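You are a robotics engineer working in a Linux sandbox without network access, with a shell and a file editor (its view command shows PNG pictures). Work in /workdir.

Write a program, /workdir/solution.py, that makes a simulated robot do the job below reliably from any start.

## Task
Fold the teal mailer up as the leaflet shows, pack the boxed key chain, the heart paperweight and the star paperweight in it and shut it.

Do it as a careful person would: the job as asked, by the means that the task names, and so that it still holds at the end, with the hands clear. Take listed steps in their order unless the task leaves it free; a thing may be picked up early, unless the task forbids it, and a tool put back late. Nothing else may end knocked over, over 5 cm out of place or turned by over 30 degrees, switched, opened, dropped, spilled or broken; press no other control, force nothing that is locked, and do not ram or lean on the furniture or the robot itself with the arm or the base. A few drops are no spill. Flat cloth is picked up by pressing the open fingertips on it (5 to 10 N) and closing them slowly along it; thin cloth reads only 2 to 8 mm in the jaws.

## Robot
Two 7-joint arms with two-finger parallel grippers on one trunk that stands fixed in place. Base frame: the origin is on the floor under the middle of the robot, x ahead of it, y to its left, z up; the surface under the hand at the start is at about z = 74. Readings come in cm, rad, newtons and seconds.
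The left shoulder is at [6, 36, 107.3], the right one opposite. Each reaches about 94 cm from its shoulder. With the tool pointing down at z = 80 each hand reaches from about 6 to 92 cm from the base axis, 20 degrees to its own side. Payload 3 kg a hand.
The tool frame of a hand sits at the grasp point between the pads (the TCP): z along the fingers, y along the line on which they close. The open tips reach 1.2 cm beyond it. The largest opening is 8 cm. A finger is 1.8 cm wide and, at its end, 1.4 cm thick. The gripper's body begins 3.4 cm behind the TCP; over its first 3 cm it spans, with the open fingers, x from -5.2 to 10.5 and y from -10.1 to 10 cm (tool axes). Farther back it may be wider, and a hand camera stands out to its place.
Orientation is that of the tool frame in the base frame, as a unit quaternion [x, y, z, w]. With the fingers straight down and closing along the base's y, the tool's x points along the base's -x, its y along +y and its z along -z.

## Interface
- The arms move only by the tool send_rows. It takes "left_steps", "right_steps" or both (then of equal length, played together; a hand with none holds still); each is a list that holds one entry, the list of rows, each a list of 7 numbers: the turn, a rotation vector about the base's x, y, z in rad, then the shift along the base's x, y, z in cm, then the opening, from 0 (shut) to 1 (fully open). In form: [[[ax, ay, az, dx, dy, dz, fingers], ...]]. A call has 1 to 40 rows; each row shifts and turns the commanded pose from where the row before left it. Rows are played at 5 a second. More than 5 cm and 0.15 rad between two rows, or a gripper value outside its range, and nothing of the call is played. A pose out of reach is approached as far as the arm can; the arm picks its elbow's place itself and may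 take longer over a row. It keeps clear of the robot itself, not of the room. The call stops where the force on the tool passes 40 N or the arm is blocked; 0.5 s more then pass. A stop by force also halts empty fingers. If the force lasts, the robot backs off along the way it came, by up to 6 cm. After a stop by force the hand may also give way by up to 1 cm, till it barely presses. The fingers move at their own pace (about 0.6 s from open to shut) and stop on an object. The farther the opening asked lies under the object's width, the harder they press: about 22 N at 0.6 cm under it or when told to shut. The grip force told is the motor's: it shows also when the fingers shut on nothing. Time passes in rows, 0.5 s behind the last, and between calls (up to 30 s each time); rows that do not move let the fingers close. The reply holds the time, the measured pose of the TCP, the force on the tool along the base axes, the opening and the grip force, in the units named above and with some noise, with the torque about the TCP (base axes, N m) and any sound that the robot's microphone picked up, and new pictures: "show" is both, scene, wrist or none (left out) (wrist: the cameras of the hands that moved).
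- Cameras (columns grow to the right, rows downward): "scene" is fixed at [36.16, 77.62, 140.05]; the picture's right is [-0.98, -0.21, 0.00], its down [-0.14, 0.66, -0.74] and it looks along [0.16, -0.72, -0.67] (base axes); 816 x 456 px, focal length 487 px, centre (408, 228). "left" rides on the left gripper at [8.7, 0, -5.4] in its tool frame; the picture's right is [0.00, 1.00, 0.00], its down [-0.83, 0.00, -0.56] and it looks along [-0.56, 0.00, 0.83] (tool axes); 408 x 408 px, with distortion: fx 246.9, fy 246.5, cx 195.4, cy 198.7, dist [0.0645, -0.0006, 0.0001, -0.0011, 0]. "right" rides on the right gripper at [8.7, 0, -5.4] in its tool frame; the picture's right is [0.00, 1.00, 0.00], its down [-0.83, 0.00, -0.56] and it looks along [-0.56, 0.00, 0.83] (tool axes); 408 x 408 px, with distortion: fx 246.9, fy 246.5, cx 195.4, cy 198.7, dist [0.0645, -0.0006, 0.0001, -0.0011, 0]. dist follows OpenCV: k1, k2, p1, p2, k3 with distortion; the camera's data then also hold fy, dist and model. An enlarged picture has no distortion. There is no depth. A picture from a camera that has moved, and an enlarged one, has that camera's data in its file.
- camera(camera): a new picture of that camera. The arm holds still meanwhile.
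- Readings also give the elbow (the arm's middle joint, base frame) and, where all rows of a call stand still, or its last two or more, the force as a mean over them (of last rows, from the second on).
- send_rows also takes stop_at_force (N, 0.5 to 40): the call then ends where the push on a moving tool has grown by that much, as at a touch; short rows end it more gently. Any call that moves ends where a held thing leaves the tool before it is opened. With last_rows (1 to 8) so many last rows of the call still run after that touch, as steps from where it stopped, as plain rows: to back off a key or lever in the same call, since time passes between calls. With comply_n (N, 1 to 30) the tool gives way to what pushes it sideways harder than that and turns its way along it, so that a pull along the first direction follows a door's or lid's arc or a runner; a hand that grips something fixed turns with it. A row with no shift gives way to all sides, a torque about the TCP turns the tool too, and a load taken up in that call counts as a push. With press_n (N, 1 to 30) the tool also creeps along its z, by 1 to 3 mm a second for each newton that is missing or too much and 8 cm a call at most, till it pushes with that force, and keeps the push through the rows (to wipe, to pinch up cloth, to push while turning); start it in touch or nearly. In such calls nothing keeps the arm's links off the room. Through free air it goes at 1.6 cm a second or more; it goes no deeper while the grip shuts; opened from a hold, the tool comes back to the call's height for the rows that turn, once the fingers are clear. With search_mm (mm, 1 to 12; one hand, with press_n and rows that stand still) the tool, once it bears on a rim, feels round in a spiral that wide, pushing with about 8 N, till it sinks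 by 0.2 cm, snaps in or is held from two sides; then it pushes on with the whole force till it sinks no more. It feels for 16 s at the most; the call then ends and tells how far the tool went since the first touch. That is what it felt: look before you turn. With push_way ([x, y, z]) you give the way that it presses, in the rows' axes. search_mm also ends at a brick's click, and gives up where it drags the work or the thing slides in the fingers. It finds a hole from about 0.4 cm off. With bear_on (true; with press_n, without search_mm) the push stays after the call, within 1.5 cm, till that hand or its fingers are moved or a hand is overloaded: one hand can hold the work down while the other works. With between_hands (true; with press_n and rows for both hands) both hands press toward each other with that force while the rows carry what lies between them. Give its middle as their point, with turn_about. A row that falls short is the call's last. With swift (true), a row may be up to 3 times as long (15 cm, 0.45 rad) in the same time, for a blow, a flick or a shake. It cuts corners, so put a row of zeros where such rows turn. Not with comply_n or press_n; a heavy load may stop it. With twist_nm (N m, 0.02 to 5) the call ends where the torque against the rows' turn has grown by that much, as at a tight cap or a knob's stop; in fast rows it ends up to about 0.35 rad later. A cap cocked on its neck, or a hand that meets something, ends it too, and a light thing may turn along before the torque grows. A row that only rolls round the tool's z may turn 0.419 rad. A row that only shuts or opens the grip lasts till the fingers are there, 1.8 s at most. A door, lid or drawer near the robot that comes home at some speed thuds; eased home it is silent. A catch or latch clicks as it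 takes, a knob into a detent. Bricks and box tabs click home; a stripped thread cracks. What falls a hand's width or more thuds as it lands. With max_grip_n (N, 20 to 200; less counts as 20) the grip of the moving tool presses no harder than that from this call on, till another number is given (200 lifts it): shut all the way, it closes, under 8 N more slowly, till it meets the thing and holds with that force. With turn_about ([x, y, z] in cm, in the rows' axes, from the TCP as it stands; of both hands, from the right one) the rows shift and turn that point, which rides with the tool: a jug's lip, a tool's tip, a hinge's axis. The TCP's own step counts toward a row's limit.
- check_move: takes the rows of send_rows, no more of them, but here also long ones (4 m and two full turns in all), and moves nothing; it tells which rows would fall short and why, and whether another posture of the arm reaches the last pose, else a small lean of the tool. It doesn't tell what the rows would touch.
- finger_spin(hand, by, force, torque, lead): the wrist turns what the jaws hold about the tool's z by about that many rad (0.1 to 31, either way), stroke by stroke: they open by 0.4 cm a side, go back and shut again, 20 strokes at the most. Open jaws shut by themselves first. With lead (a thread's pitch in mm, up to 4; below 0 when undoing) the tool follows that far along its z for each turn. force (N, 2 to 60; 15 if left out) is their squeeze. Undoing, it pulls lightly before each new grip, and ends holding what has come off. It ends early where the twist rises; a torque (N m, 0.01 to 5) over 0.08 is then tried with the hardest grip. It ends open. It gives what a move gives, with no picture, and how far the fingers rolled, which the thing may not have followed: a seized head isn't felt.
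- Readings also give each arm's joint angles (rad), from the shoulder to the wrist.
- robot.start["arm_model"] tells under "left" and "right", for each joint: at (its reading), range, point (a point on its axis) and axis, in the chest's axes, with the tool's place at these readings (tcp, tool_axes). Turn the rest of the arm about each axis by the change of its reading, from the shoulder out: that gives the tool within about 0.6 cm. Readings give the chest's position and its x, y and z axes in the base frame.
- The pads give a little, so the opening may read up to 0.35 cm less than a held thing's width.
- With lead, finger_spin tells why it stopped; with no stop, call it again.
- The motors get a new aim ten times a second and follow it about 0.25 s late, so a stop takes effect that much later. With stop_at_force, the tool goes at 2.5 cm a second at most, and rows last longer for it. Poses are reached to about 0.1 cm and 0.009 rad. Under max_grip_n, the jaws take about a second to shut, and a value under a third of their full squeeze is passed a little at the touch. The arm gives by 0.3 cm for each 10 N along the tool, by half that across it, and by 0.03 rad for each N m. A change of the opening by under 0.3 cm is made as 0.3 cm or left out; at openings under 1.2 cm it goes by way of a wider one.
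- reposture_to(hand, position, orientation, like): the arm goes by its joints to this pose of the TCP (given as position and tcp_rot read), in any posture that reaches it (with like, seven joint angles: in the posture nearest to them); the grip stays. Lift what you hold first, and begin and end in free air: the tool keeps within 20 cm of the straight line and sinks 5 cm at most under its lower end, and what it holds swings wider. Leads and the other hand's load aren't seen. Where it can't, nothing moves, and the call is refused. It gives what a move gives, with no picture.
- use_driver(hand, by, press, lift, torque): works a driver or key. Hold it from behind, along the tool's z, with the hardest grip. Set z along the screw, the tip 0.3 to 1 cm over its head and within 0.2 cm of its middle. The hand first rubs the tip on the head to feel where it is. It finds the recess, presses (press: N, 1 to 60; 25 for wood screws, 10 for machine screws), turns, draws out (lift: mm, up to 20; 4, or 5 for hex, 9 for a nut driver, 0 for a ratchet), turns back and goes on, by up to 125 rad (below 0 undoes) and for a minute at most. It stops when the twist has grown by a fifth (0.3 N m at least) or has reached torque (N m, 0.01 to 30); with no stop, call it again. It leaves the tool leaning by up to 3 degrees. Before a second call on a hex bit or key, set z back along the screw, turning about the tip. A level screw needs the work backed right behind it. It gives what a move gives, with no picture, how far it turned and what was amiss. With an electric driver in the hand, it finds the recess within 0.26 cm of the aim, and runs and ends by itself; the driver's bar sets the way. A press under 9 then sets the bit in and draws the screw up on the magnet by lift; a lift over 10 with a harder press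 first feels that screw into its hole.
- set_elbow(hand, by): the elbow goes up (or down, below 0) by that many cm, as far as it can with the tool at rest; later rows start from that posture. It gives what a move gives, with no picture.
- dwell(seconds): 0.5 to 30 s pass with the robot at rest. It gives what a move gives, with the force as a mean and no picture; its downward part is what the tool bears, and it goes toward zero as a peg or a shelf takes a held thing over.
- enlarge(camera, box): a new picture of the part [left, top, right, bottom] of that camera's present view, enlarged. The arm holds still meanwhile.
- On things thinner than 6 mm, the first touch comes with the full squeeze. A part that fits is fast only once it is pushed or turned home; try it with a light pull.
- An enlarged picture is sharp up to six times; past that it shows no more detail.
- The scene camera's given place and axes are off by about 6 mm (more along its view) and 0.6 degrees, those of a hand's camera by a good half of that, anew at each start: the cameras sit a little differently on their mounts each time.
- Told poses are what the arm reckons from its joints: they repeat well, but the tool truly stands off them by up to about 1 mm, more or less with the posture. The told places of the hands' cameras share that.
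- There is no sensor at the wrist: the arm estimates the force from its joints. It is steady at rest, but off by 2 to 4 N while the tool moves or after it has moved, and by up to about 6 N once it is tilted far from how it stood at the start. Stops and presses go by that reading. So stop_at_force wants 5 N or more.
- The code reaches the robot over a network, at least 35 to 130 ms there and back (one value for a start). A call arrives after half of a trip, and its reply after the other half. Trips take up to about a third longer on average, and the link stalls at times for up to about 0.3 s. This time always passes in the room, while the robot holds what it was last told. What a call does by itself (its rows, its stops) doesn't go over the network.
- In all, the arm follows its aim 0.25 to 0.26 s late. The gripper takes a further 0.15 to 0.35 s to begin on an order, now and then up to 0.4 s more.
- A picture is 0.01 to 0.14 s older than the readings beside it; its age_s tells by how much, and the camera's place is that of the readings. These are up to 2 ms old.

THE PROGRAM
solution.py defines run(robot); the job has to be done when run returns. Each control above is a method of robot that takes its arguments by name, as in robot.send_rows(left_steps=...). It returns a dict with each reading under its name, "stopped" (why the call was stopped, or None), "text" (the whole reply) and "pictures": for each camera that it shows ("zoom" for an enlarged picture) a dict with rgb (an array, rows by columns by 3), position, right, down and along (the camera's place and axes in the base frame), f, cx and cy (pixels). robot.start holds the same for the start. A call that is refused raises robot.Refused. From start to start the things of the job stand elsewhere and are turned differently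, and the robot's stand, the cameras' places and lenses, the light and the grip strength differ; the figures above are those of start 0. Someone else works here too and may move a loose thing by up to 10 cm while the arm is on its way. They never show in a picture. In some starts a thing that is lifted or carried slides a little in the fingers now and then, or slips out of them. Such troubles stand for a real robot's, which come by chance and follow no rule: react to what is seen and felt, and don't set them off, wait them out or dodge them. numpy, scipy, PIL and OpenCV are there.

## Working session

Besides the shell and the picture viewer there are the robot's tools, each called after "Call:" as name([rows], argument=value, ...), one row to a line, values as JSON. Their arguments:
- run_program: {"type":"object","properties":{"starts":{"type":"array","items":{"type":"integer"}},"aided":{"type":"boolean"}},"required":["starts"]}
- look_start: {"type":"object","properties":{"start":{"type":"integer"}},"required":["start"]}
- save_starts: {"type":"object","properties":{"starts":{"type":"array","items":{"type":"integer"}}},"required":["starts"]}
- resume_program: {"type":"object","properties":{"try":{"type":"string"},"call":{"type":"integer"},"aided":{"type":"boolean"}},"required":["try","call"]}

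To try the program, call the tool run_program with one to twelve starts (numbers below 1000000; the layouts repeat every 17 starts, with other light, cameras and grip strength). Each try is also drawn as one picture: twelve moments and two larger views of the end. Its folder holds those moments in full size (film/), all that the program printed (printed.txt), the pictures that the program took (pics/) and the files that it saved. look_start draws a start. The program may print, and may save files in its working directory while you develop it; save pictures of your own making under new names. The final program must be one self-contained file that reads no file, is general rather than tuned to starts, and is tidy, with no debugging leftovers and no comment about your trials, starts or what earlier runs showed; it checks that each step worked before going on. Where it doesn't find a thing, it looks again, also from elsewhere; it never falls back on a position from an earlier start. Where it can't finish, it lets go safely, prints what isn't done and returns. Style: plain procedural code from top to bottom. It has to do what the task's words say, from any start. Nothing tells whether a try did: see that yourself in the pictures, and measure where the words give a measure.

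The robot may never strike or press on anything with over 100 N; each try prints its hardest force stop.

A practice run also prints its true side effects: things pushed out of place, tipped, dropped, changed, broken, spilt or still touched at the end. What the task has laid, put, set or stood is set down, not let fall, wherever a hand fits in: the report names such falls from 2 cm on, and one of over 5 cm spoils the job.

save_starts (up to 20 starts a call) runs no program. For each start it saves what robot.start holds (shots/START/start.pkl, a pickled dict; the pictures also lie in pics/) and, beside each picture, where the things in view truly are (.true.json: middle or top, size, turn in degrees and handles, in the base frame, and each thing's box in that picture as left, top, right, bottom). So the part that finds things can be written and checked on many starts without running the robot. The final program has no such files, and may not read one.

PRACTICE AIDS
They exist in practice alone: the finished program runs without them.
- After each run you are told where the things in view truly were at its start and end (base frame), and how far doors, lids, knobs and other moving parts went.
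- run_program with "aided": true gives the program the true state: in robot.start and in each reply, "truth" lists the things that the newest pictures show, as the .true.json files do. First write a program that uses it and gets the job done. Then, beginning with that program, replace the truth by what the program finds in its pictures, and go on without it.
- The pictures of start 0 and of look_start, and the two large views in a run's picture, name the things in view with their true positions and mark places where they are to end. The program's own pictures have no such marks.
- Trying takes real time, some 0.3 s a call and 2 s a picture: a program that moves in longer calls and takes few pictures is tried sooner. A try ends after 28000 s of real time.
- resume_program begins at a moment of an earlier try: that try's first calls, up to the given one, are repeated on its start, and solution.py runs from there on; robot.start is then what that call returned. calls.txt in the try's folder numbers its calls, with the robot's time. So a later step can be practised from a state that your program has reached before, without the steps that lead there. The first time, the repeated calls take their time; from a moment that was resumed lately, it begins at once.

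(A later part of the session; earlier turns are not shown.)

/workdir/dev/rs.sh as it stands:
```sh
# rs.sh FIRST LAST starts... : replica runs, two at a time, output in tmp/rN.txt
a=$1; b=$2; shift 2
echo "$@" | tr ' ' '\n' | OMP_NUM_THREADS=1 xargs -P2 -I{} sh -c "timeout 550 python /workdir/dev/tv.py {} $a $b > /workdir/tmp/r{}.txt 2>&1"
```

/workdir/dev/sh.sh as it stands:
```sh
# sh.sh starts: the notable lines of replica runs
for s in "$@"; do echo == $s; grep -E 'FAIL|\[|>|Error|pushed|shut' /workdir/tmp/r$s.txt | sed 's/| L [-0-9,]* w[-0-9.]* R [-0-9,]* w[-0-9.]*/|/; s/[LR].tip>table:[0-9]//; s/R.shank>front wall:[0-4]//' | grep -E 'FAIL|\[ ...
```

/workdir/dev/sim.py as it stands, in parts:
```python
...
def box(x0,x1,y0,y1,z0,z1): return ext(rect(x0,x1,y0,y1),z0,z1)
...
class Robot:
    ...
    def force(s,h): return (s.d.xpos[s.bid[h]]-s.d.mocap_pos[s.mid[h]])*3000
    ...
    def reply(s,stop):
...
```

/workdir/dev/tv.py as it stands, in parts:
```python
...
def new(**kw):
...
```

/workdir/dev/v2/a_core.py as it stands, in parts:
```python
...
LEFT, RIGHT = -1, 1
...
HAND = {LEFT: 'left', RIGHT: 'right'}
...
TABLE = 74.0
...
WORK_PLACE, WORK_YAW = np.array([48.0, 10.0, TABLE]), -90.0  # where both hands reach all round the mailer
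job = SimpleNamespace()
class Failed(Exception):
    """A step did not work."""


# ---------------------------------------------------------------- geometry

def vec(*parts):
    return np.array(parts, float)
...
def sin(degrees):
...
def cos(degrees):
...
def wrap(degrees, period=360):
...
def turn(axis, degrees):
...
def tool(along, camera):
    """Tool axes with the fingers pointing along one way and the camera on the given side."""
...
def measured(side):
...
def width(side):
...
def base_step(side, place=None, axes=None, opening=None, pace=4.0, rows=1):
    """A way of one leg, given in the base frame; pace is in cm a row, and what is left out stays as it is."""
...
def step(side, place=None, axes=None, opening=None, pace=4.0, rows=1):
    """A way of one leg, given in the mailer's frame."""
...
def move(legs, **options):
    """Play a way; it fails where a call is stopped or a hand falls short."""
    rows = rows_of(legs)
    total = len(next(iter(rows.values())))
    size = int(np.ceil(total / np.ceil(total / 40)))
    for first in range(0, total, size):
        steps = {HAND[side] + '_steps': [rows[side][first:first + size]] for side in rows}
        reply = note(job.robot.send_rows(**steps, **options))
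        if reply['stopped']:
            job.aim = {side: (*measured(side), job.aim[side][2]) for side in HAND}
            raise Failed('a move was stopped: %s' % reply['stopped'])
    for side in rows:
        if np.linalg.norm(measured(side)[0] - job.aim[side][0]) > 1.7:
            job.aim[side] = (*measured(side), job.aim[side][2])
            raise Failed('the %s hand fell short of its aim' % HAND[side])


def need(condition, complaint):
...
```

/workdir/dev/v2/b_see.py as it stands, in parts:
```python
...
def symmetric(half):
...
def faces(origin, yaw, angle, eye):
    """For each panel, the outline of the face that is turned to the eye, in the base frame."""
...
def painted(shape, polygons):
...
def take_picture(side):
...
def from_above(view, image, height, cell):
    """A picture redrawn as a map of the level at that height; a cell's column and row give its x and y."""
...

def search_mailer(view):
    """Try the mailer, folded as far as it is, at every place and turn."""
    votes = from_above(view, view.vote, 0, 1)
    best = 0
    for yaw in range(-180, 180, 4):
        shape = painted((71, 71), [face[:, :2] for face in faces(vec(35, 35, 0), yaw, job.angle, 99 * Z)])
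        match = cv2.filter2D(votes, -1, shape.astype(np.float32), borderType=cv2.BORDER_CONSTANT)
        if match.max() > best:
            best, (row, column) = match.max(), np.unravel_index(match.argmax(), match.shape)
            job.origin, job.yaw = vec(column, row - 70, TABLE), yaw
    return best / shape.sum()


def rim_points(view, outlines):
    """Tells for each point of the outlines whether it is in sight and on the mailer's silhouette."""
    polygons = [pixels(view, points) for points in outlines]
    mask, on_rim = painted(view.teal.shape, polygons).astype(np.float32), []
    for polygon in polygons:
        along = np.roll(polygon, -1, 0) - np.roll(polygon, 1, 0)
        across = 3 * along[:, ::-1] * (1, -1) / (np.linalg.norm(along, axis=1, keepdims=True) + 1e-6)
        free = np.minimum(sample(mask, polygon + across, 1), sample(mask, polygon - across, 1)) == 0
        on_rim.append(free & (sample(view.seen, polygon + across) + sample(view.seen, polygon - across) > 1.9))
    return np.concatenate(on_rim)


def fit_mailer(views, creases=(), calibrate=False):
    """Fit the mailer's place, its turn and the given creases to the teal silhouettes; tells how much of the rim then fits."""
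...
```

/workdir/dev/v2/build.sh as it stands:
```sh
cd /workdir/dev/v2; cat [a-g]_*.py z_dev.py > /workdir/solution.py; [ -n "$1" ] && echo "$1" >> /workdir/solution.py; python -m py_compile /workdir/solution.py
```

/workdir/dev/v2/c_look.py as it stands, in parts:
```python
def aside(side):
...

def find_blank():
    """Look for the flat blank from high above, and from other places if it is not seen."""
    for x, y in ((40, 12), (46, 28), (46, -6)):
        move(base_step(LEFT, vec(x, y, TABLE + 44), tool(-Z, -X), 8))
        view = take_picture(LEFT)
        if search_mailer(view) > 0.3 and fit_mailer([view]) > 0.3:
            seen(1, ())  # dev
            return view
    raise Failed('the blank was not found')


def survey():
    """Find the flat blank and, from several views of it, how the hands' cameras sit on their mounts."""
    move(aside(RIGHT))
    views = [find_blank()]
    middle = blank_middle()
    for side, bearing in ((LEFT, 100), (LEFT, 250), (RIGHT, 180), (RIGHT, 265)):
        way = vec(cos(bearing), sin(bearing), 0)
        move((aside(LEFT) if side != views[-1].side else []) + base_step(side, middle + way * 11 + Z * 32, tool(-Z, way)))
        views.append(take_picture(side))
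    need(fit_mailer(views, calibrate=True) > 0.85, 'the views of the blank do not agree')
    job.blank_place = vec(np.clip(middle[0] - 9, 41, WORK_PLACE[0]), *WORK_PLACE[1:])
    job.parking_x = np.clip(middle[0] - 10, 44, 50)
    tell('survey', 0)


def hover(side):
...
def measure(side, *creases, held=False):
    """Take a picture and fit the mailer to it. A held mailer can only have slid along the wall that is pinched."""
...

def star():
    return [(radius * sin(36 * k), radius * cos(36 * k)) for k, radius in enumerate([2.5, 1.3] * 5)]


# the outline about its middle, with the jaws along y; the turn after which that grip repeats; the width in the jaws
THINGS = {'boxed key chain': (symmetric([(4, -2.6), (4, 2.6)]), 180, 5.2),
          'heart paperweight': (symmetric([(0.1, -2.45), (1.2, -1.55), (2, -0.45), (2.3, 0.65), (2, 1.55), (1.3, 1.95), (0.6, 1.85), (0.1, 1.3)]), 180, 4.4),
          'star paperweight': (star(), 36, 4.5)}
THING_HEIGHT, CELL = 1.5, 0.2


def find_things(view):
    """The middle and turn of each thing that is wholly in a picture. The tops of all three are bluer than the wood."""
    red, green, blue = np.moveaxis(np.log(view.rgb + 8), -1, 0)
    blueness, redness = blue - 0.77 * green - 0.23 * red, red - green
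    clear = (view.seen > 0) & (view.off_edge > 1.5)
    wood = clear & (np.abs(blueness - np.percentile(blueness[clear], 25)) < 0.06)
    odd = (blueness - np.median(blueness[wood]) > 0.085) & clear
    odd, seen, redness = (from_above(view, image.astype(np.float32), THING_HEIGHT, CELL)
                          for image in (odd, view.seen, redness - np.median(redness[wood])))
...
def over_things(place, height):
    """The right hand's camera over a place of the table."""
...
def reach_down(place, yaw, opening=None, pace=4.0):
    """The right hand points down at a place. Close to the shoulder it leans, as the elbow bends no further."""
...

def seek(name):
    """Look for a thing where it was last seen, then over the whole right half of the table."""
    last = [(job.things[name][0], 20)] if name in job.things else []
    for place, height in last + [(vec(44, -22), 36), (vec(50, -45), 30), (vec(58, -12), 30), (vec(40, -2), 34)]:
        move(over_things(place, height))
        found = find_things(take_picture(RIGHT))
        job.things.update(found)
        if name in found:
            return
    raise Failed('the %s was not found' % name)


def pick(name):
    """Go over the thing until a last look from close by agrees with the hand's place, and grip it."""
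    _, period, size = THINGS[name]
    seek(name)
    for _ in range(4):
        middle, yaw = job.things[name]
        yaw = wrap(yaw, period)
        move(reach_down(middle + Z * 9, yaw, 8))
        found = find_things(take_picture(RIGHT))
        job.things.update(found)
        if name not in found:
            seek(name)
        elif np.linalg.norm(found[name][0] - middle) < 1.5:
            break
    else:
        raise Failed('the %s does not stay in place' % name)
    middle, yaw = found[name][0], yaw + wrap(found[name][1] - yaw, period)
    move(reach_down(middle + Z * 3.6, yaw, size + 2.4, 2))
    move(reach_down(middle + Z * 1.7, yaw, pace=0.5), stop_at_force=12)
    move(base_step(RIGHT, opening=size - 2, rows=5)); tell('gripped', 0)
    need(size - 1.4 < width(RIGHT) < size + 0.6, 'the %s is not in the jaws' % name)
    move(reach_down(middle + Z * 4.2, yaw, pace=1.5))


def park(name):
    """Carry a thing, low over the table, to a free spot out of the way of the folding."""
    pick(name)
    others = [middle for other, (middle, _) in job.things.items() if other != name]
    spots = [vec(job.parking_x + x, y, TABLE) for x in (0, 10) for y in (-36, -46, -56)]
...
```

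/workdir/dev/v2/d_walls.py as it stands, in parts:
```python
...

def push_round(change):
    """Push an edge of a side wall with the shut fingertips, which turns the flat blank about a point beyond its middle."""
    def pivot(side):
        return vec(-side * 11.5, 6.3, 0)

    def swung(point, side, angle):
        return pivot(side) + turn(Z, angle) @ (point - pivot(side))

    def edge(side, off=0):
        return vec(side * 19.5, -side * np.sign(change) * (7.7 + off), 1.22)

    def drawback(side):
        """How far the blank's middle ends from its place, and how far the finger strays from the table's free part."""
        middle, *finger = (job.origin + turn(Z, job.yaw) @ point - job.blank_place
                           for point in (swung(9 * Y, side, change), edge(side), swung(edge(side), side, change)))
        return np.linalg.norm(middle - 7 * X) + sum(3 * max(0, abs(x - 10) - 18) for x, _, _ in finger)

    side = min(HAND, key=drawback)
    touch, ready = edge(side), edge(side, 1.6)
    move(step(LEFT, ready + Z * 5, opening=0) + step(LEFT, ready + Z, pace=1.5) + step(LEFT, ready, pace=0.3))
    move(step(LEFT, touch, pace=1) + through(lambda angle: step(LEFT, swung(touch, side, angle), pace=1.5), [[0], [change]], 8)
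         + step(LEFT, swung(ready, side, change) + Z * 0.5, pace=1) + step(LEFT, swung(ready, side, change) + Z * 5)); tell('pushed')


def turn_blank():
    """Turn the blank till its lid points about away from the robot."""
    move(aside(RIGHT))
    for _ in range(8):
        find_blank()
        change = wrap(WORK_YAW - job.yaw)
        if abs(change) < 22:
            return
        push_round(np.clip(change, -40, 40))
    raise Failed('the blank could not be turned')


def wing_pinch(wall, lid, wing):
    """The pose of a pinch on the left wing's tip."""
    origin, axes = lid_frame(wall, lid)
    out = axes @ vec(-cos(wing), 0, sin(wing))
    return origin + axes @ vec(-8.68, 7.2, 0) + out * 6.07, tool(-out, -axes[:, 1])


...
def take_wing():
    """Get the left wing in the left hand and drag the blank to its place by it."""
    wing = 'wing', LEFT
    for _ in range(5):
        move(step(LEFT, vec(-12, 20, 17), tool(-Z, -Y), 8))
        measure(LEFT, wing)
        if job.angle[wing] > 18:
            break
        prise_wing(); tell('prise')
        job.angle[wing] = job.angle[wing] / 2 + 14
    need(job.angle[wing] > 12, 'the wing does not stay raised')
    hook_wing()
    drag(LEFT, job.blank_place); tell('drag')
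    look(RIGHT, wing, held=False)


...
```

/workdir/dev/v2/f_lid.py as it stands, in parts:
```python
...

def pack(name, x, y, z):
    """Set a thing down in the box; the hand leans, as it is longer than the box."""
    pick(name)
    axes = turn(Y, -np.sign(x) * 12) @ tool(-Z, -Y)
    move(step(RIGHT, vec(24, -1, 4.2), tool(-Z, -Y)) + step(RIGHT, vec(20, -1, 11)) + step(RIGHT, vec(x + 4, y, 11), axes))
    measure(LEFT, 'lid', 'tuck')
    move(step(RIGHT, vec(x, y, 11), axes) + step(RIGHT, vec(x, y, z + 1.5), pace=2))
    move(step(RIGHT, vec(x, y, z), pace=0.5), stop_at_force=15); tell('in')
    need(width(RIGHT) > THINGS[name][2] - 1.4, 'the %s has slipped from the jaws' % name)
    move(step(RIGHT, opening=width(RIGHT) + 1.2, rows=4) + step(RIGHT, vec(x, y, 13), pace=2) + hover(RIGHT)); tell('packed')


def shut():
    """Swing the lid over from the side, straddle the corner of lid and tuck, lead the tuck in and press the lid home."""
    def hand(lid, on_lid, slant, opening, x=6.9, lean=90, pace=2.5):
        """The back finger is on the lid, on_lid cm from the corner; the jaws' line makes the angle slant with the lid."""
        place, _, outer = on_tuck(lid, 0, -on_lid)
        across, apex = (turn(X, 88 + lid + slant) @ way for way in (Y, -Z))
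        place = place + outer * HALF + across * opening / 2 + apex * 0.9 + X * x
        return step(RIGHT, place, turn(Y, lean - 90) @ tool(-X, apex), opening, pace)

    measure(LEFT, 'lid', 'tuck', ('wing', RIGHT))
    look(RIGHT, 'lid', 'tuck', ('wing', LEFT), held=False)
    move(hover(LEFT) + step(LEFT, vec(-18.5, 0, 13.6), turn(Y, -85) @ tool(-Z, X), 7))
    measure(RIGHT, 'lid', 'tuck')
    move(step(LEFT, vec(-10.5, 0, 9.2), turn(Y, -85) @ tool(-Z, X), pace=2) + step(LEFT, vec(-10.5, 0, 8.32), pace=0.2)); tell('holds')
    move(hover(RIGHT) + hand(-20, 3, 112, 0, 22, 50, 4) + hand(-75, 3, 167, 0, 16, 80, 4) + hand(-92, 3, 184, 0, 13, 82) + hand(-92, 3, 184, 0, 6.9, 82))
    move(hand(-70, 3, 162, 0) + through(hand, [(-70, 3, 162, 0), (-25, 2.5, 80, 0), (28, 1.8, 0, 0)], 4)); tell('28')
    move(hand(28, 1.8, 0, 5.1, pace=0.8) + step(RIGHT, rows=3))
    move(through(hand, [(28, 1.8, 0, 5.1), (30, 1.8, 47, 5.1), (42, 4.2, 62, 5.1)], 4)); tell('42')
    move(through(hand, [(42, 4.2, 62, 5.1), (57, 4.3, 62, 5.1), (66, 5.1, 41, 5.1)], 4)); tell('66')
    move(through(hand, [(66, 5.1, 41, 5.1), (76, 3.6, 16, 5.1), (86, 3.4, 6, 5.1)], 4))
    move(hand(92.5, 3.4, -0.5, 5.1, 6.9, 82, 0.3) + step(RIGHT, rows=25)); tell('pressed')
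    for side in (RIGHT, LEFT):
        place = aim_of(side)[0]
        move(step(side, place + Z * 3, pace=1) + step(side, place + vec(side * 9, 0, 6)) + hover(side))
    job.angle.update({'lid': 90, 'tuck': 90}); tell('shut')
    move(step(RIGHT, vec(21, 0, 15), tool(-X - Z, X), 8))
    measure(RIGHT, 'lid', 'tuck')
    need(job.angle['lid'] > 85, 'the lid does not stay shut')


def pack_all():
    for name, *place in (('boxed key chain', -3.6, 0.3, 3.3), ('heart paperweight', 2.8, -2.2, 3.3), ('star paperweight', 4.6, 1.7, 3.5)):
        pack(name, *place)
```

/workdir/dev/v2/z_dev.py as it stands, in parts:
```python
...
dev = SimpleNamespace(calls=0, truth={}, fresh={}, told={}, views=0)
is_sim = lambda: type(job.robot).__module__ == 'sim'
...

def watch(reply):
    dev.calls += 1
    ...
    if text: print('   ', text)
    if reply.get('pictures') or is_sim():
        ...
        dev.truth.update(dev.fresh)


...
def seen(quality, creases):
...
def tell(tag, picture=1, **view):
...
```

```bash
cd /workdir/dev/v2; python - <<'E'
def sub(f,*pairs):
    s=open(f).read()
    for a,b in zip(pairs[::2],pairs[1::2]):
        assert a in s,(f,a); s=s.replace(a,b)
    open(f,'w').write(s)
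def cut(f,a,b,new):
    s=open(f).read(); i=s.index(a); j=s.index(b,i) if b else len(s); open(f,'w').write(s[:i]+new+s[j:])
open('../ed.py','w').write('''def sub(f,*pairs):
    f='/workdir/dev/v2/'+f; s=open(f).read()
    for a,b in zip(pairs[::2],pairs[1::2]):
        assert a in s,(f,a); s=s.replace(a,b)
    open(f,'w').write(s)
def cut(f,a,b,new):
    f='/workdir/dev/v2/'+f; s=open(f).read(); i=s.index(a); j=s.index(b,i) if b else len(s); open(f,'w').write(s[:i]+new+s[j:])
''')
sub('a_core.py','''    """A step did not work."""
''','''    """A step did not work."""


class Stopped(Failed):
    """A move was stopped by a force."""
''',"raise Failed('a move was stopped: %s' % reply['stopped'])","raise Stopped(reply['stopped'].split('(the')[0])")
open('a_core.py','a').write('''

def back_off(side):
    """Let go, and draw the hand back along its fingers and up."""
    place, axes = measured(side)
    clear = place - axes[:, 2] * 5
    move(base_step(side, place + Z * 0.2, axes, min(8, width(side) + 2), rows=3))
    move(base_step(side, clear, pace=1.5) + base_step(side, clear + Z * max(0, TABLE + 17 - clear[2])))


def retry(action, *arguments, hands, tries=3):
    """Do a step. Where it fails, the hands that work back off, the other one takes up its hold again and the step starts anew."""
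    for _ in range(tries - 1):
        holds = {side: job.aim[side] for side in HAND if side not in hands}
        try:
            return action(*arguments)
        except Failed as failure:
            print('trying again, as', failure); tell('RETRY')
            for side in hands:
                back_off(side)
            for side, aim in holds.items():
                move(base_step(side, *aim, pace=0.5))
    return action(*arguments)
''')
cut('b_see.py','def search_mailer','def rim_points','''def search_mailer(view, radius):
    """Try the mailer, folded as far as it is, at every turn and every place within the radius; tells how well the best one fits."""
    votes = from_above(view, view.vote, 0, 1)
    near = cv2.circle(np.zeros(votes.shape), (int(job.origin[0]), int(job.origin[1]) + 70), radius, 1, -1)
    for _ in range(2):
        best, origin = -np.inf, job.origin
        for yaw in range(-180, 180, 4):
            rays = [face - view.eye for face in faces(origin, yaw, job.angle, view.eye)]
            shape = painted((91, 91), [(view.eye - origin + ray * (TABLE - view.eye[2]) / ray[:, 2:])[:, :2] + 45 for ray in rays])
            match = near * cv2.filter2D(votes, -1, shape / np.float32(shape.sum()), borderType=cv2.BORDER_CONSTANT)
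            if match.max() > best:
                best, (row, column) = match.max(), np.unravel_index(match.argmax(), match.shape)
                job.origin, job.yaw = vec(column, row - 70, TABLE), yaw
    return best


''')
cut('c_look.py','def find_blank','def survey','''def find_mailer(radius=30):
    """Look for the mailer from high above, and from other places if it is not seen."""
    origin = job.origin
    for x, y in ((40, 12), (46, 28), (46, -6)):
        move(base_step(LEFT, vec(x, y, TABLE + 44), tool(-Z, -X), 8))
        view, job.origin = take_picture(LEFT), origin
        if search_mailer(view, radius) > 0.3 and fit_mailer([view]) > 0.3:
            seen(1, ())  # dev
            return view
    job.origin = origin
    raise Failed('the mailer was not found')


''')
sub('c_look.py','views = [find_blank()]','views = [find_mailer(45)]')
cut('c_look.py','def star()','def find_things','''# the outline about its middle, with the jaws along y; the turn after which that grip repeats; the width in the jaws
THINGS = {'boxed key chain': (symmetric([(4.1, -2.7), (4.1, 2.7)]), 180, 5.1),
          'heart paperweight': (symmetric([(0.1, -2.55), (1, -1.9), (2, -0.9), (2.5, 0.1), (2.55, 0.9), (2.2, 1.5), (1.2, 1.9), (0.1, 1.5)]), 180, 4.25),
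          'star paperweight': ([(radius * sin(36 * k), radius * cos(36 * k)) for k, radius in enumerate([2.7, 1.6] * 5)], 36, 4.25)}
THING_HEIGHT, GRIP_HEIGHT, CELL = 1.5, 1.9, 0.2


''')
cut('c_look.py','def seek',None,'''def seek(name):
    """Look for a thing where it was last seen, then over the rest of the table."""
    last = [(job.things[name][0], 22)] if name in job.things else []
    for place, height in last + [(vec(44, -22), 36), (vec(50, -48), 32), (vec(62, -16), 34), (vec(40, 0), 36), (vec(58, 4), 36)]:
        move(over_things(place, height))
        found = find_things(take_picture(RIGHT))
        job.things.update(found)
        if name in found:
            return found[name]
    raise Failed('the %s was not found' % name)


def holds(name):
    return abs(width(RIGHT) - THINGS[name][2]) < 0.5


def pick(name):
    """Go over the thing, take a last look from close by, grip it and lift it a little."""
    _, period, size = THINGS[name]
    middle, yaw = job.things[name]
    yaw = wrap(yaw, period)
    move(reach_down(middle + Z * 9, yaw, 8))
    found = find_things(take_picture(RIGHT))
    job.things.update(found)
    need(name in found and np.linalg.norm(found[name][0] - middle) < 4, 'the %s is not where it was' % name)
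    middle, yaw = found[name][0], yaw + wrap(found[name][1] - yaw, period)
    move(reach_down(middle + Z * 3.6, yaw, size + 2.6, 2))
    move(reach_down(middle + Z * GRIP_HEIGHT, yaw, pace=0.5), stop_at_force=12)
    move(base_step(RIGHT, opening=size - 2, rows=5)); tell('gripped', 0)
    need(holds(name), 'the %s is not in the jaws' % name)
    move(reach_down(middle + Z * 4.4, yaw, pace=1.5))


def lower(leg):
    """Lower a thing till it is there or bears on something."""
    try:
        move(leg, stop_at_force=10)
    except Stopped:
        tell('touched')
        pass


def set_down(name, spot):
    """Carry the thing in the right hand low over the table to a spot and set it down."""
    move(reach_down(spot + Z * 4.4, 0))
    held = holds(name); tell('carried', 0)
    lower(reach_down(spot + Z * (GRIP_HEIGHT + 0.05), 0, pace=0.5))
    move(base_step(RIGHT, opening=width(RIGHT) + 2, rows=4) + reach_down(spot + Z * 9, 0))
    need(held, 'the %s has slipped from the jaws' % name)
    job.things[name] = spot, 0


def park(name):
    """Put a thing on a free spot out of the way of the folding, unless it lies there already."""
    if seek(name)[0][1] < -33:
        return
    pick(name)
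    others = [middle for other, (middle, _) in job.things.items() if other != name]
    spots = [vec(job.parking_x + x, y, TABLE) for x in (0, 10) for y in (-36, -46, -56)]
    set_down(name, next(spot for spot in spots if all(np.linalg.norm(spot - other) > 9 for other in others)))


def clear_table():
    for name in THINGS:
        if name not in job.things:
            seek(name)
    for name in sorted(THINGS, key=lambda name: job.things[name][0][1]):
        retry(park, name, hands=[RIGHT], tries=5)
    move(aside(RIGHT)); tell('cleared', 0)
''')
sub('d_walls.py','def push_round(change):','def push_round(change, gap):','(7.7 + off), 1.22)','(7.7 + off), 1.2 + gap)')
cut('d_walls.py',"    move(step(LEFT, ready + Z * 5, opening=0)",'def wing_pinch','''    move(step(LEFT, ready + Z * 5, opening=0) + step(LEFT, ready + Z, pace=1.5) + step(LEFT, ready, pace=0.25))
    for angle in np.linspace(0, change, 5):
        sag = job.aim[LEFT][0][2] - measured(LEFT)[0][2]
        print('   sag %.2f' % sag, job.reading['left_ft_force'])  # dev
        move(step(LEFT, swung(touch, side, angle) + Z * sag, pace=0.8))
    move(step(LEFT, swung(ready, side, change) + Z * 0.5, pace=1) + step(LEFT, swung(ready, side, change) + Z * 5)); tell('pushed')


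def turn_blank():
    """Turn the blank till its lid points about away from the robot. The fingertips have to pass just over the table."""
    gap = 0.14
    find_mailer()
    for _ in range(12):
        yaw, change = job.yaw, np.clip(wrap(WORK_YAW - job.yaw), -40, 40)
        if abs(change) < 22:
            return
        try:
            push_round(change, gap)
        except Stopped:
            tell('push stopped')
            back_off(LEFT)
            gap, yaw = gap + 0.05, yaw + 180
        find_mailer()
        if abs(wrap(job.yaw - yaw)) < 8:
            gap -= 0.05
    raise Failed('the blank could not be turned')


''')
sub('d_walls.py','''    wing = 'wing', LEFT
    for _ in range(5):''','''    wing = 'wing', LEFT
    turn_blank()
    for _ in range(5):''','''    turn_blank()
    take_wing()
''','''    retry(take_wing, hands=[LEFT, RIGHT], tries=4)
''')
cut('f_lid.py','def pack(','def shut','''def in_mailer(place):
    x, y, _ = turn(Z, -job.yaw) @ (place - job.origin)
    return abs(x) < 8.5 and abs(y) < 5.5


def pack(name, x, y, z):
    """Set a thing down in the box; the hand leans, as it is longer than the box."""
    source, _ = seek(name)
    if in_mailer(source):
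        return
    pick(name)
    axes = turn(Y, -np.sign(x) * 12) @ tool(-Z, -Y)
    try:
        move(step(RIGHT, vec(24, -1, 4.4), tool(-Z, -Y)))
        measure(LEFT, 'lid', 'tuck')
        need(holds(name), 'the %s has slipped from the jaws' % name)
    except Failed:
        set_down(name, source)
        find_mailer(16)
        raise
    move(step(RIGHT, vec(20, -1, 11.3)) + step(RIGHT, vec(x, y, 11.3), axes) + step(RIGHT, vec(x, y, z + 2.2), pace=2))
    lower(step(RIGHT, vec(x, y, z), pace=0.5)); tell('in')
    held = holds(name)
    move(step(RIGHT, opening=width(RIGHT) + 1.2, rows=4) + step(RIGHT, vec(x, y, 13), pace=2) + hover(RIGHT)); tell('packed')
    need(held, 'the %s has slipped from the jaws' % name)


''')
cut('f_lid.py','def pack_all',None,'''def pack_all():
    for name, *place in (('boxed key chain', -3.6, 0.3, 3.5), ('heart paperweight', 2.8, -2.6, 3.5), ('star paperweight', 4.3, 2.1, 3.85)):
        retry(pack, name, *place, hands=[RIGHT], tries=5)
    move(step(RIGHT, vec(0, -1, 24), tool(-Z - 0.3 * Y, -Y), 8)); find_things(take_picture(RIGHT))  # dev
''')
sub('z_dev.py',"def watch(reply):",'''def print(*a, **k):
    import builtins
    if is_sim() or type(job.robot).__name__ == 'Fake': return builtins.print(*a, **k)
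    if str(a[0]).startswith(('not done', 'trying')): builtins.print('#%d' % dev.calls, *a)
    with open('log.txt', 'a') as f: builtins.print(*a, file=f)


def watch(reply):''')
E
cd ..; sed -i 's/,0,True)/,0,True)/' tv.py; sh rs.sh 0 6 4 6;  sh sh.sh 4 6 | grep -vE 'lid wing:[0-5]|inner wall:[0-3]|wall top'
```

```text
== 4
   sag 0.00 [0.0, 0.0, 0.0]
   sag 0.00 [0.0, -0.0, 0.0]
   sag 0.00 [0.0, -0.0, -0.0]
   sag 0.00 [0.0, -0.0, -0.0]
   sag 0.00 [0.0, -0.0, -0.0]
#56  88 pushed: d 6.3,-7.6,0.1 35/0 |  | 
   sag 0.00 [-0.0, 0.0, 0.0]
   sag 0.00 [0.0, -0.0, 0.0]
   sag 0.00 [0.0, -0.0, -0.0]
   sag 0.00 [0.0, -0.0, -0.0]
   sag 0.00 [0.0, -0.0, -0.0]
#65 105 pushed: d 4.6,-6.2,0.1 28/0 |  | 
#101 172 held: d 0.3,0.3,0.1 1/0 | F163 B-0 lfe-64 rfe-64 | [r q3 0.1]
#116 208 ear in: d 0.1,0.1,0.2 -0/0 | B63 lid-56 lfe160 rfe-31 | L.shank>l front ear:2 [l q4 0.7]
#161 318 upright: d -0.1,0.1,0.2 1/0 | rbe97 ro90 | [arms 2.7]
#246 509 28: d -0.0,-0.0,0.1 0/0 | B90 lid24 | R.shank>lid:2
#248 514 42: d -0.0,-0.0,0.1 0/0 | B84 lid52 tuck106 | R.shank>lid:1
#251 524 pressed: d -0.0,-0.0,0.1 0/0 | F85 B90 lid91 tuck88 | R.shank>lid:2
#253 533 shut: d -0.0,-0.0,0.1 0/0 |  | 
== 6
#11  19 survey: d 0.0,-0.0,0.1 0/0 |  | [l q7 0.9]
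   sag 0.00 [-0.0, -0.0, 0.0]
   sag 0.00 [0.0, -0.0, 0.0]
   sag 0.00 [0.0, -0.0, -0.0]
   sag 0.00 [0.0, -0.0, -0.0]
   sag 0.00 [0.0, -0.0, -0.0]
#47  74 pushed: d 0.2,9.4,0.1 -34/0 |  | 
   sag 0.00 [0.0, 0.0, 0.0]
   sag 0.00 [0.0, 0.0, 0.0]
   sag 0.00 [0.0, 0.0, -0.0]
   sag 0.00 [0.0, 0.0, -0.0]
   sag 0.00 [0.0, 0.0, -0.0]
#56  93 pushed: d -6.3,-7.7,0.1 -35/0 |  | 
   sag 0.00 [-0.0, -0.0, 0.0]
   sag 0.00 [0.0, 0.0, 0.0]
   sag 0.00 [0.0, 0.0, -0.0]
   sag 0.00 [0.0, 0.0, -0.0]
   sag 0.00 [0.0, 0.0, -0.0]
#65 111 pushed: d -6.2,-7.4,0.1 -35/0 |  | 
#116 213 ear in: d 0.1,0.1,0.2 -0/0 | B64 lid-56 lfe160 lw30 rfe-31 | L.shank>l front ear:2 [l q4 0.7]
#164 332 180: d -0.0,0.1,0.1 1/0 | rfe91 ro88 rt81 ri17 | R.shank>r inner wall:8
#217 465 gripped: d 0.1,-0.0,0.1 0/0 |  | [r q4 0.7]
#222 472 in: d 0.0,-0.0,0.1 0/0 |  | [r q4 1.0]
#246 514 28: d 0.0,-0.0,0.1 0/0 | B90 lid24 | R.shank>lid:1
#248 519 42: d 0.0,-0.0,0.1 0/0 | B84 lid52 tuck106 | R.shank>lid:1
#251 530 pressed: d 0.0,-0.0,0.1 0/0 | F85 B90 lid91 tuck88 | R.shank>lid:2
#253 539 shut: d 0.0,-0.0,0.1 0/0 |  | 
```

```bash
cd /workdir/dev; sh v2/build.sh
```

```text
(no output)
```

Call:
run_program(starts=[20,21,25,31], aided=true)

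```text
start 20: the program ran to its end; ended at 264 s after 142 calls; force stops 0; side effects: mailer front is still touched; mailer left back ear is still touched; picture: runs/050_start20/film.png
truly, at the start (base frame, cm): teal mailer middle [58.3, 14.6, 74.1], turned -5.0 degrees; boxed key chain middle [39.7, -19.4, 74.8], turned -108.0 degrees; teal mailer inside top [58.3, 15.0, 74.3], turned -5.0 degrees; heart paperweight middle [44.6, -5.2, 74.8], turned -130.0 degrees; star paperweight middle [56.8, -10.5, 74.8], turned 30.0 degrees; teal mailer left outer wall middle [44.9, 15.7, 74.1], turned to 0.0 degrees (shut 90.0, open 0.0); teal mailer left back ear middle [46.9, 25.3, 74.1], turned to 0.0 degrees (shut 90.0, open 0.0); teal mailer back wall middle [59.1, 24.4, 74.1], turned to -0.0 degrees (shut 90.0, open 0.0); teal mailer left wall top middle [40.9, 16.1, 74.1], turned to 0.0 degrees (shut 90.0, open 0.0); teal mailer left front ear middle [45.3, 6.0, 74.1], turned to -0.0 degrees (shut 90.0, open 0.0); teal mailer left inner wall middle [37.0, 16.4, 74.1], turned to 0.0 degrees (shut 90.0, open 0.0); teal mailer front wall middle [57.5, 4.8, 74.1], turned to 0.0 degrees (shut 90.0, open 0.0); teal mailer left lid wing middle [48.6, 34.9, 74.1], turned to 0.0 degrees (shut 90.0, open 0.0); teal mailer lid middle [60.0, 34.0, 74.1], turned to -0.0 degrees (shut 90.0, open 0.0); teal mailer right back ear middle [71.3, 23.2, 74.1], turned to 0.0 degrees (shut 90.0, open 0.0); teal mailer right outer wall middle [71.8, 13.4, 74.1], turned to 0.0 degrees (shut 90.0, open 0.0)
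truly, at the end (base frame, cm): teal mailer middle [48.2, 8.0, 74.2], turned -100.0 degrees; teal mailer inside top [48.5, 7.9, 74.3], turned -100.0 degrees; teal mailer left back ear middle [54.6, 18.8, 77.5], turned to 33.7 degrees (shut 90.0, open 0.0); teal mailer front wall middle [42.2, 9.1, 77.8], turned to 92.2 degrees (shut 90.0, open 0.0); teal mailer left outer wall middle [50.6, 21.2, 74.1], turned to -0.1 degrees (shut 90.0, open 0.0); teal mailer right front ear middle [38.7, -2.4, 77.7], turned to -30.1 degrees (shut 90.0, open 0.0); teal mailer left front ear middle [46.7, 17.7, 77.6], turned to 93.1 degrees (shut 90.0, open 0.0); teal mailer left wall top middle [51.3, 25.2, 74.1], turned to 1.0 degrees (shut 90.0, open 0.0); teal mailer left lid wing middle [58.2, 17.3, 87.1], turned to 34.0 degrees (shut 90.0, open 0.0); teal mailer back wall middle [53.9, 6.9, 77.8], turned to 94.2 degrees (shut 90.0, open 0.0); teal mailer left inner wall middle [52.0, 29.0, 74.2], turned to 0.0 degrees (shut 90.0, open 0.0); teal mailer right outer wall middle [45.7, -5.3, 74.2], turned to 0.3 degrees (shut 90.0, open 0.0); teal mailer right back ear middle [51.7, -5.2, 77.7], turned to 0.9 degrees (shut 90.0, open 0.0); teal mailer right wall top middle [45.0, -9.2, 74.2], turned to 0.3 degrees (shut 90.0, open 0.0); teal mailer lid middle [57.4, 6.3, 86.1], turned to -43.3 degrees (shut 90.0, open 0.0); teal mailer right lid wing middle [55.3, -5.0, 86.1], turned to 0.9 degrees (shut 90.0, open 0.0)
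truly, parts that move: teal mailer left outer wall turns from 90 (shut) to 0 (open) degrees: 0 at the start, -0.9 to 0.8 on the way, -0.1 at the end; teal mailer left back ear turns from 90 (shut) to 0 (open) degrees: 0 at the start, 0 to 55.5 on the way, 33.7 at the end; teal mailer back wall turns from 90 (shut) to 0 (open) degrees: -0 at the start, -0.6 to 121.8 on the way, 94.2 at the end; teal mailer left wall top turns from 90 (shut) to 0 (open) degrees: 0 at the start, 0 to 1 on the way, 1 at the end; teal mailer left front ear turns from 90 (shut) to 0 (open) degrees: -0 at the start, -63.2 to 166.4 on the way, 93.1 at the end; teal mailer left inner wall turns from 90 (shut) to 0 (open) degrees: 0 at the start, 0 to 0 on the way, 0 at the end; teal mailer front wall turns from 90 (shut) to 0 (open) degrees: 0 at the start, 0 to 158.2 on the way, 92.2 at the end; teal mailer left lid wing turns from 90 (shut) to 0 (open) degrees: 0 at the start, 0 to 65.8 on the way, 34 at the end
#141 not done: the back wall and its ear are not in the jaws

start 21: the program ran to its end; ended at 301 s after 167 calls; force stops 0; side effects: mailer back is still touched; mailer right back ear is still touched; mailer left side is still touched; mailer left inner is still touched; picture: runs/050_start21/film.png
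truly, at the start (base frame, cm): teal mailer middle [49.0, 21.5, 74.1], turned -158.0 degrees; boxed key chain middle [41.4, -21.9, 74.8], turned -139.0 degrees; teal mailer inside top [49.1, 21.2, 74.3], turned -158.0 degrees; heart paperweight middle [57.6, -22.0, 74.8], turned 151.0 degrees; star paperweight middle [64.3, -14.3, 74.8], turned 165.0 degrees; teal mailer front wall middle [45.4, 30.6, 74.1], turned to 0.0 degrees (shut 90.0, open 0.0); teal mailer left front ear middle [56.8, 35.0, 74.1], turned to -0.0 degrees (shut 90.0, open 0.0); teal mailer left outer wall middle [61.5, 26.5, 74.1], turned to 0.0 degrees (shut 90.0, open 0.0); teal mailer right front ear middle [34.0, 26.0, 74.1], turned to -0.0 degrees (shut 90.0, open 0.0); teal mailer back wall middle [52.6, 12.4, 74.1], turned to -0.0 degrees (shut 90.0, open 0.0); teal mailer right outer wall middle [36.4, 16.6, 74.1], turned to -0.0 degrees (shut 90.0, open 0.0); blue t-shirt middle [76.3, -41.1, 76.2], its own corners (two of the hem, then the upper outer ends) [[75.7, -38.0, 74.1], [73.8, -40.3, 74.2], [79.0, -46.1, 74.1], [67.6, -39.5, 74.6]], the middle of its top edge [84.3, -39.8, 75.2], 25% lying open; teal mailer left wall top middle [65.2, 28.0, 74.1], turned to 0.0 degrees (shut 90.0, open 0.0); teal mailer left back ear middle [63.9, 17.1, 74.1], turned to 0.0 degrees (shut 90.0, open 0.0); teal mailer right wall top middle [32.7, 15.1, 74.1], turned to 0.0 degrees (shut 90.0, open 0.0); teal mailer right back ear middle [41.1, 8.0, 74.1], turned to 0.0 degrees (shut 90.0, open 0.0)
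truly, at the end (base frame, cm): teal mailer middle [48.6, 10.1, 74.2], turned -91.0 degrees; teal mailer inside top [49.0, 10.1, 74.3], turned -91.0 degrees; teal mailer right back ear middle [54.4, 3.2, 77.7], turned to 172.0 degrees (shut 90.0, open 0.0); teal mailer left inner wall middle [48.9, 19.3, 78.0], turned to 99.9 degrees (shut 90.0, open 0.0); teal mailer left outer wall middle [48.9, 20.0, 77.8], turned to 89.7 degrees (shut 90.0, open 0.0); teal mailer left front ear middle [45.3, 19.7, 77.8], turned to 89.6 degrees (shut 90.0, open 0.0); teal mailer left wall top middle [48.9, 19.6, 81.5], turned to 80.4 degrees (shut 90.0, open 0.0); teal mailer left back ear middle [52.4, 19.5, 77.8], turned to 89.6 degrees (shut 90.0, open 0.0); teal mailer back wall middle [54.9, 10.0, 77.8], turned to 87.4 degrees (shut 90.0, open 0.0); teal mailer right outer wall middle [48.3, -3.4, 74.2], turned to 0.1 degrees (shut 90.0, open 0.0); teal mailer right lid wing middle [59.6, -1.6, 85.1], turned to 1.3 degrees (shut 90.0, open 0.0); teal mailer front wall middle [42.3, 10.3, 77.8], turned to 87.8 degrees (shut 90.0, open 0.0); teal mailer right wall top middle [48.2, -7.4, 74.2], turned to 0.4 degrees (shut 90.0, open 0.0); teal mailer lid middle [59.9, 9.8, 85.0], turned to -51.0 degrees (shut 90.0, open 0.0); teal mailer left lid wing middle [59.3, 20.8, 86.2], turned to 33.7 degrees (shut 90.0, open 0.0); teal mailer right front ear middle [40.7, -1.6, 77.6], turned to -28.9 degrees (shut 90.0, open 0.0)
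truly, parts that move: teal mailer front wall turns from 90 (shut) to 0 (open) degrees: 0 at the start, 0 to 160 on the way, 87.8 at the end; teal mailer left front ear turns from 90 (shut) to 0 (open) degrees: -0 at the start, -69.6 to 162.2 on the way, 89.6 at the end; teal mailer left outer wall turns from 90 (shut) to 0 (open) degrees: 0 at the start, -0.2 to 90.4 on the way, 89.7 at the end; teal mailer right front ear turns from 90 (shut) to 0 (open) degrees: -0 at the start, -69.6 to 0.5 on the way, -28.9 at the end; teal mailer back wall turns from 90 (shut) to 0 (open) degrees: -0 at the start, -0.6 to 132.4 on the way, 87.4 at the end; teal mailer right outer wall turns from 90 (shut) to 0 (open) degrees: -0 at the start, -0 to 1.7 on the way, 0.1 at the end; teal mailer left wall top turns from 90 (shut) to 0 (open) degrees: 0 at the start, 0 to 99 on the way, 80.4 at the end; teal mailer left back ear turns from 90 (shut) to 0 (open) degrees: 0 at the start, 0 to 172 on the way, 89.6 at the end
#166 not done: stopped in row 9 (left hand): the held thing left the tool; the commanded pose is now the measured one

start 25: the program ran to its end; ended at 380 s after 209 calls; force stops 1, the hardest at 40 N; side effects: mailer front is still touched; mailer right side is still touched; mailer right inner is still touched; picture: runs/050_start25/film.png
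truly, at the start (base frame, cm): teal mailer middle [48.9, 12.3, 74.1], turned -33.0 degrees; boxed key chain middle [29.9, 1.9, 74.8], turned 104.0 degrees; teal mailer inside top [49.1, 12.6, 74.3], turned -33.0 degrees; heart paperweight middle [47.1, -15.8, 74.8], turned 2.0 degrees; star paperweight middle [37.9, -9.2, 74.8], turned 69.0 degrees; teal mailer lid middle [59.5, 28.6, 74.1], turned to -0.0 degrees (shut 90.0, open 0.0); teal mailer back wall middle [54.2, 20.5, 74.1], turned to -0.0 degrees (shut 90.0, open 0.0); teal mailer left lid wing middle [49.9, 34.8, 74.1], turned to 0.0 degrees (shut 90.0, open 0.0); teal mailer tuck flap middle [64.5, 36.4, 74.1], turned to -0.0 degrees (shut 90.0, open 0.0); teal mailer right lid wing middle [69.1, 22.4, 74.1], turned to 0.0 degrees (shut 90.0, open 0.0); teal mailer left back ear middle [43.9, 27.0, 74.1], turned to 0.0 degrees (shut 90.0, open 0.0); teal mailer right back ear middle [64.5, 13.7, 74.1], turned to 0.0 degrees (shut 90.0, open 0.0); teal mailer left outer wall middle [37.6, 19.6, 74.1], turned to 0.0 degrees (shut 90.0, open 0.0); teal mailer right outer wall middle [60.3, 4.9, 74.1], turned to 0.0 degrees (shut 90.0, open 0.0); blue t-shirt middle [71.3, -41.1, 76.2], its own corners (two of the hem, then the upper outer ends) [[70.7, -38.0, 74.1], [68.8, -40.3, 74.2], [74.0, -46.1, 74.1], [62.6, -39.5, 74.6]], the middle of its top edge [79.3, -39.8, 75.2], 25% lying open; teal mailer left wall top middle [34.2, 21.8, 74.1], turned to 0.0 degrees (shut 90.0, open 0.0)
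truly, at the end (base frame, cm): teal mailer middle [48.1, 10.4, 74.2], turned -90.0 degrees; boxed key chain middle [44.7, -56.1, 74.8], turned 92.0 degrees; teal mailer inside top [48.5, 10.4, 74.3], turned -90.0 degrees; star paperweight middle [44.5, -46.4, 74.8], turned 71.0 degrees; teal mailer right inner wall middle [48.2, 1.3, 78.1], turned to 109.4 degrees (shut 90.0, open 0.0); teal mailer right outer wall middle [48.2, 0.6, 77.8], turned to 89.9 degrees (shut 90.0, open 0.0); teal mailer right wall top middle [48.2, 0.9, 81.6], turned to 69.4 degrees (shut 90.0, open 0.0); teal mailer right front ear middle [44.7, 0.9, 77.7], turned to 89.6 degrees (shut 90.0, open 0.0); teal mailer right back ear middle [51.7, 0.9, 77.8], turned to 89.6 degrees (shut 90.0, open 0.0); teal mailer left front ear middle [44.6, 19.9, 77.7], turned to 89.5 degrees (shut 90.0, open 0.0); teal mailer front wall middle [41.8, 10.4, 77.8], turned to 88.3 degrees (shut 90.0, open 0.0); teal mailer left wall top middle [48.0, 19.9, 81.5], turned to 88.4 degrees (shut 90.0, open 0.0); teal mailer left outer wall middle [48.0, 20.2, 77.8], turned to 89.6 degrees (shut 90.0, open 0.0); teal mailer back wall middle [54.4, 10.4, 77.8], turned to 88.1 degrees (shut 90.0, open 0.0); teal mailer right lid wing middle [59.0, -1.0, 85.5], turned to 1.3 degrees (shut 90.0, open 0.0); teal mailer lid middle [58.9, 10.5, 85.5], turned to -45.8 degrees (shut 90.0, open 0.0)
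truly, parts that move: teal mailer lid turns from 90 (shut) to 0 (open) degrees: -0 at the start, -86 to 3.2 on the way, -45.8 at the end; teal mailer back wall turns from 90 (shut) to 0 (open) degrees: -0 at the start, -0.6 to 122.4 on the way, 88.1 at the end; teal mailer left lid wing turns from 90 (shut) to 0 (open) degrees: 0 at the start, 0 to 65 on the way, 33.1 at the end; teal mailer tuck flap turns from 90 (shut) to 0 (open) degrees: -0 at the start, -0 to 0.8 on the way, 0.1 at the end; teal mailer right lid wing turns from 90 (shut) to 0 (open) degrees: 0 at the start, -0.6 to 2.3 on the way, 1.3 at the end; teal mailer left back ear turns from 90 (shut) to 0 (open) degrees: 0 at the start, 0 to 172 on the way, 89.5 at the end; teal mailer right back ear turns from 90 (shut) to 0 (open) degrees: 0 at the start, 0 to 172 on the way, 89.6 at the end; teal mailer left outer wall turns from 90 (shut) to 0 (open) degrees: 0 at the start, -0.5 to 90.5 on the way, 89.6 at the end
#31 trying again, as the star paperweight is not in the jaws
#208 not done: stopped in row 9 (right hand): the held thing left the tool; the commanded pose is now the measured one

start 31: the program ran to its end; ended at 205 s after 118 calls; force stops 0; side effects: mailer front is still touched; mailer left back ear is still touched; picture: runs/050_start31/film.png
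truly, at the start (base frame, cm): teal mailer middle [38.9, 12.0, 74.1], turned -71.0 degrees; boxed key chain middle [35.0, -32.3, 74.8], turned -97.0 degrees; teal mailer inside top [39.3, 12.2, 74.3], turned -71.0 degrees; heart paperweight middle [55.3, -22.2, 74.8], turned -12.0 degrees; star paperweight middle [46.9, -18.8, 74.8], turned 95.0 degrees; mailer leaflet middle [86.0, 15.7, 87.3], turned -94.0 degrees; teal mailer tuck flap middle [66.0, 21.3, 74.1], turned to -0.0 degrees (shut 90.0, open 0.0); teal mailer lid middle [57.3, 18.3, 74.1], turned to -0.0 degrees (shut 90.0, open 0.0); teal mailer right lid wing middle [61.0, 7.5, 74.1], turned to 0.0 degrees (shut 90.0, open 0.0); teal mailer left lid wing middle [53.6, 29.2, 74.1], turned to 0.0 degrees (shut 90.0, open 0.0); teal mailer back wall middle [48.2, 15.2, 74.1], turned to -0.0 degrees (shut 90.0, open 0.0); teal mailer right back ear middle [52.0, 3.6, 74.1], turned to 0.0 degrees (shut 90.0, open 0.0); blue t-shirt middle [71.3, -56.1, 76.2], its own corners (two of the hem, then the upper outer ends) [[70.7, -53.0, 74.1], [68.8, -55.3, 74.2], [74.0, -61.1, 74.1], [62.6, -54.5, 74.6]], the middle of its top edge [79.3, -54.8, 75.2], 25% lying open; teal mailer right inner wall middle [45.8, -8.2, 74.1], turned to 0.0 degrees (shut 90.0, open 0.0); teal mailer left back ear middle [44.1, 26.8, 74.1], turned to 0.0 degrees (shut 90.0, open 0.0); teal mailer right wall top middle [44.6, -4.5, 74.1], turned to 0.0 degrees (shut 90.0, open 0.0)
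truly, at the end (base frame, cm): teal mailer middle [48.2, 8.2, 74.1], turned -100.0 degrees; teal mailer inside top [48.6, 8.2, 74.3], turned -100.0 degrees; teal mailer left back ear middle [54.6, 19.0, 77.6], turned to 36.4 degrees (shut 90.0, open 0.0); teal mailer front wall middle [42.3, 9.3, 77.8], turned to 92.2 degrees (shut 90.0, open 0.0); teal mailer left outer wall middle [50.7, 21.5, 74.1], turned to -0.0 degrees (shut 90.0, open 0.0); teal mailer right front ear middle [38.6, -2.0, 77.7], turned to -34.8 degrees (shut 90.0, open 0.0); teal mailer left front ear middle [46.8, 18.1, 77.6], turned to 90.4 degrees (shut 90.0, open 0.0); teal mailer left wall top middle [51.4, 25.4, 74.1], turned to 0.4 degrees (shut 90.0, open 0.0); teal mailer left lid wing middle [58.5, 17.5, 87.0], turned to 33.4 degrees (shut 90.0, open 0.0); teal mailer left inner wall middle [52.1, 29.3, 74.2], turned to 0.0 degrees (shut 90.0, open 0.0); teal mailer back wall middle [54.1, 7.2, 77.8], turned to 93.7 degrees (shut 90.0, open 0.0); teal mailer right outer wall middle [45.8, -5.0, 74.2], turned to 0.2 degrees (shut 90.0, open 0.0); teal mailer right back ear middle [51.8, -4.9, 77.7], turned to 1.0 degrees (shut 90.0, open 0.0); teal mailer right wall top middle [45.1, -8.9, 74.2], turned to 0.5 degrees (shut 90.0, open 0.0); teal mailer lid middle [57.6, 6.5, 86.0], turned to -44.1 degrees (shut 90.0, open 0.0); teal mailer right lid wing middle [55.5, -4.7, 86.0], turned to 1.0 degrees (shut 90.0, open 0.0)
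truly, parts that move: teal mailer tuck flap turns from 90 (shut) to 0 (open) degrees: -0 at the start, -0 to 0.5 on the way, 0.5 at the end; teal mailer lid turns from 90 (shut) to 0 (open) degrees: -0 at the start, -86.4 to 3.5 on the way, -44.1 at the end; teal mailer right lid wing turns from 90 (shut) to 0 (open) degrees: 0 at the start, 0 to 1.4 on the way, 1 at the end; teal mailer left lid wing turns from 90 (shut) to 0 (open) degrees: 0 at the start, 0 to 65.4 on the way, 33.4 at the end; teal mailer back wall turns from 90 (shut) to 0 (open) degrees: -0 at the start, -0.6 to 121.3 on the way, 93.7 at the end; teal mailer right back ear turns from 90 (shut) to 0 (open) degrees: 0 at the start, 0 to 1.5 on the way, 1 at the end; teal mailer right inner wall turns from 90 (shut) to 0 (open) degrees: 0 at the start, 0 to 0.7 on the way, 0.6 at the end; teal mailer left back ear turns from 90 (shut) to 0 (open) degrees: 0 at the start, 0 to 52.4 on the way, 36.4 at the end
#117 not done: the back wall and its ear are not in the jaws
```

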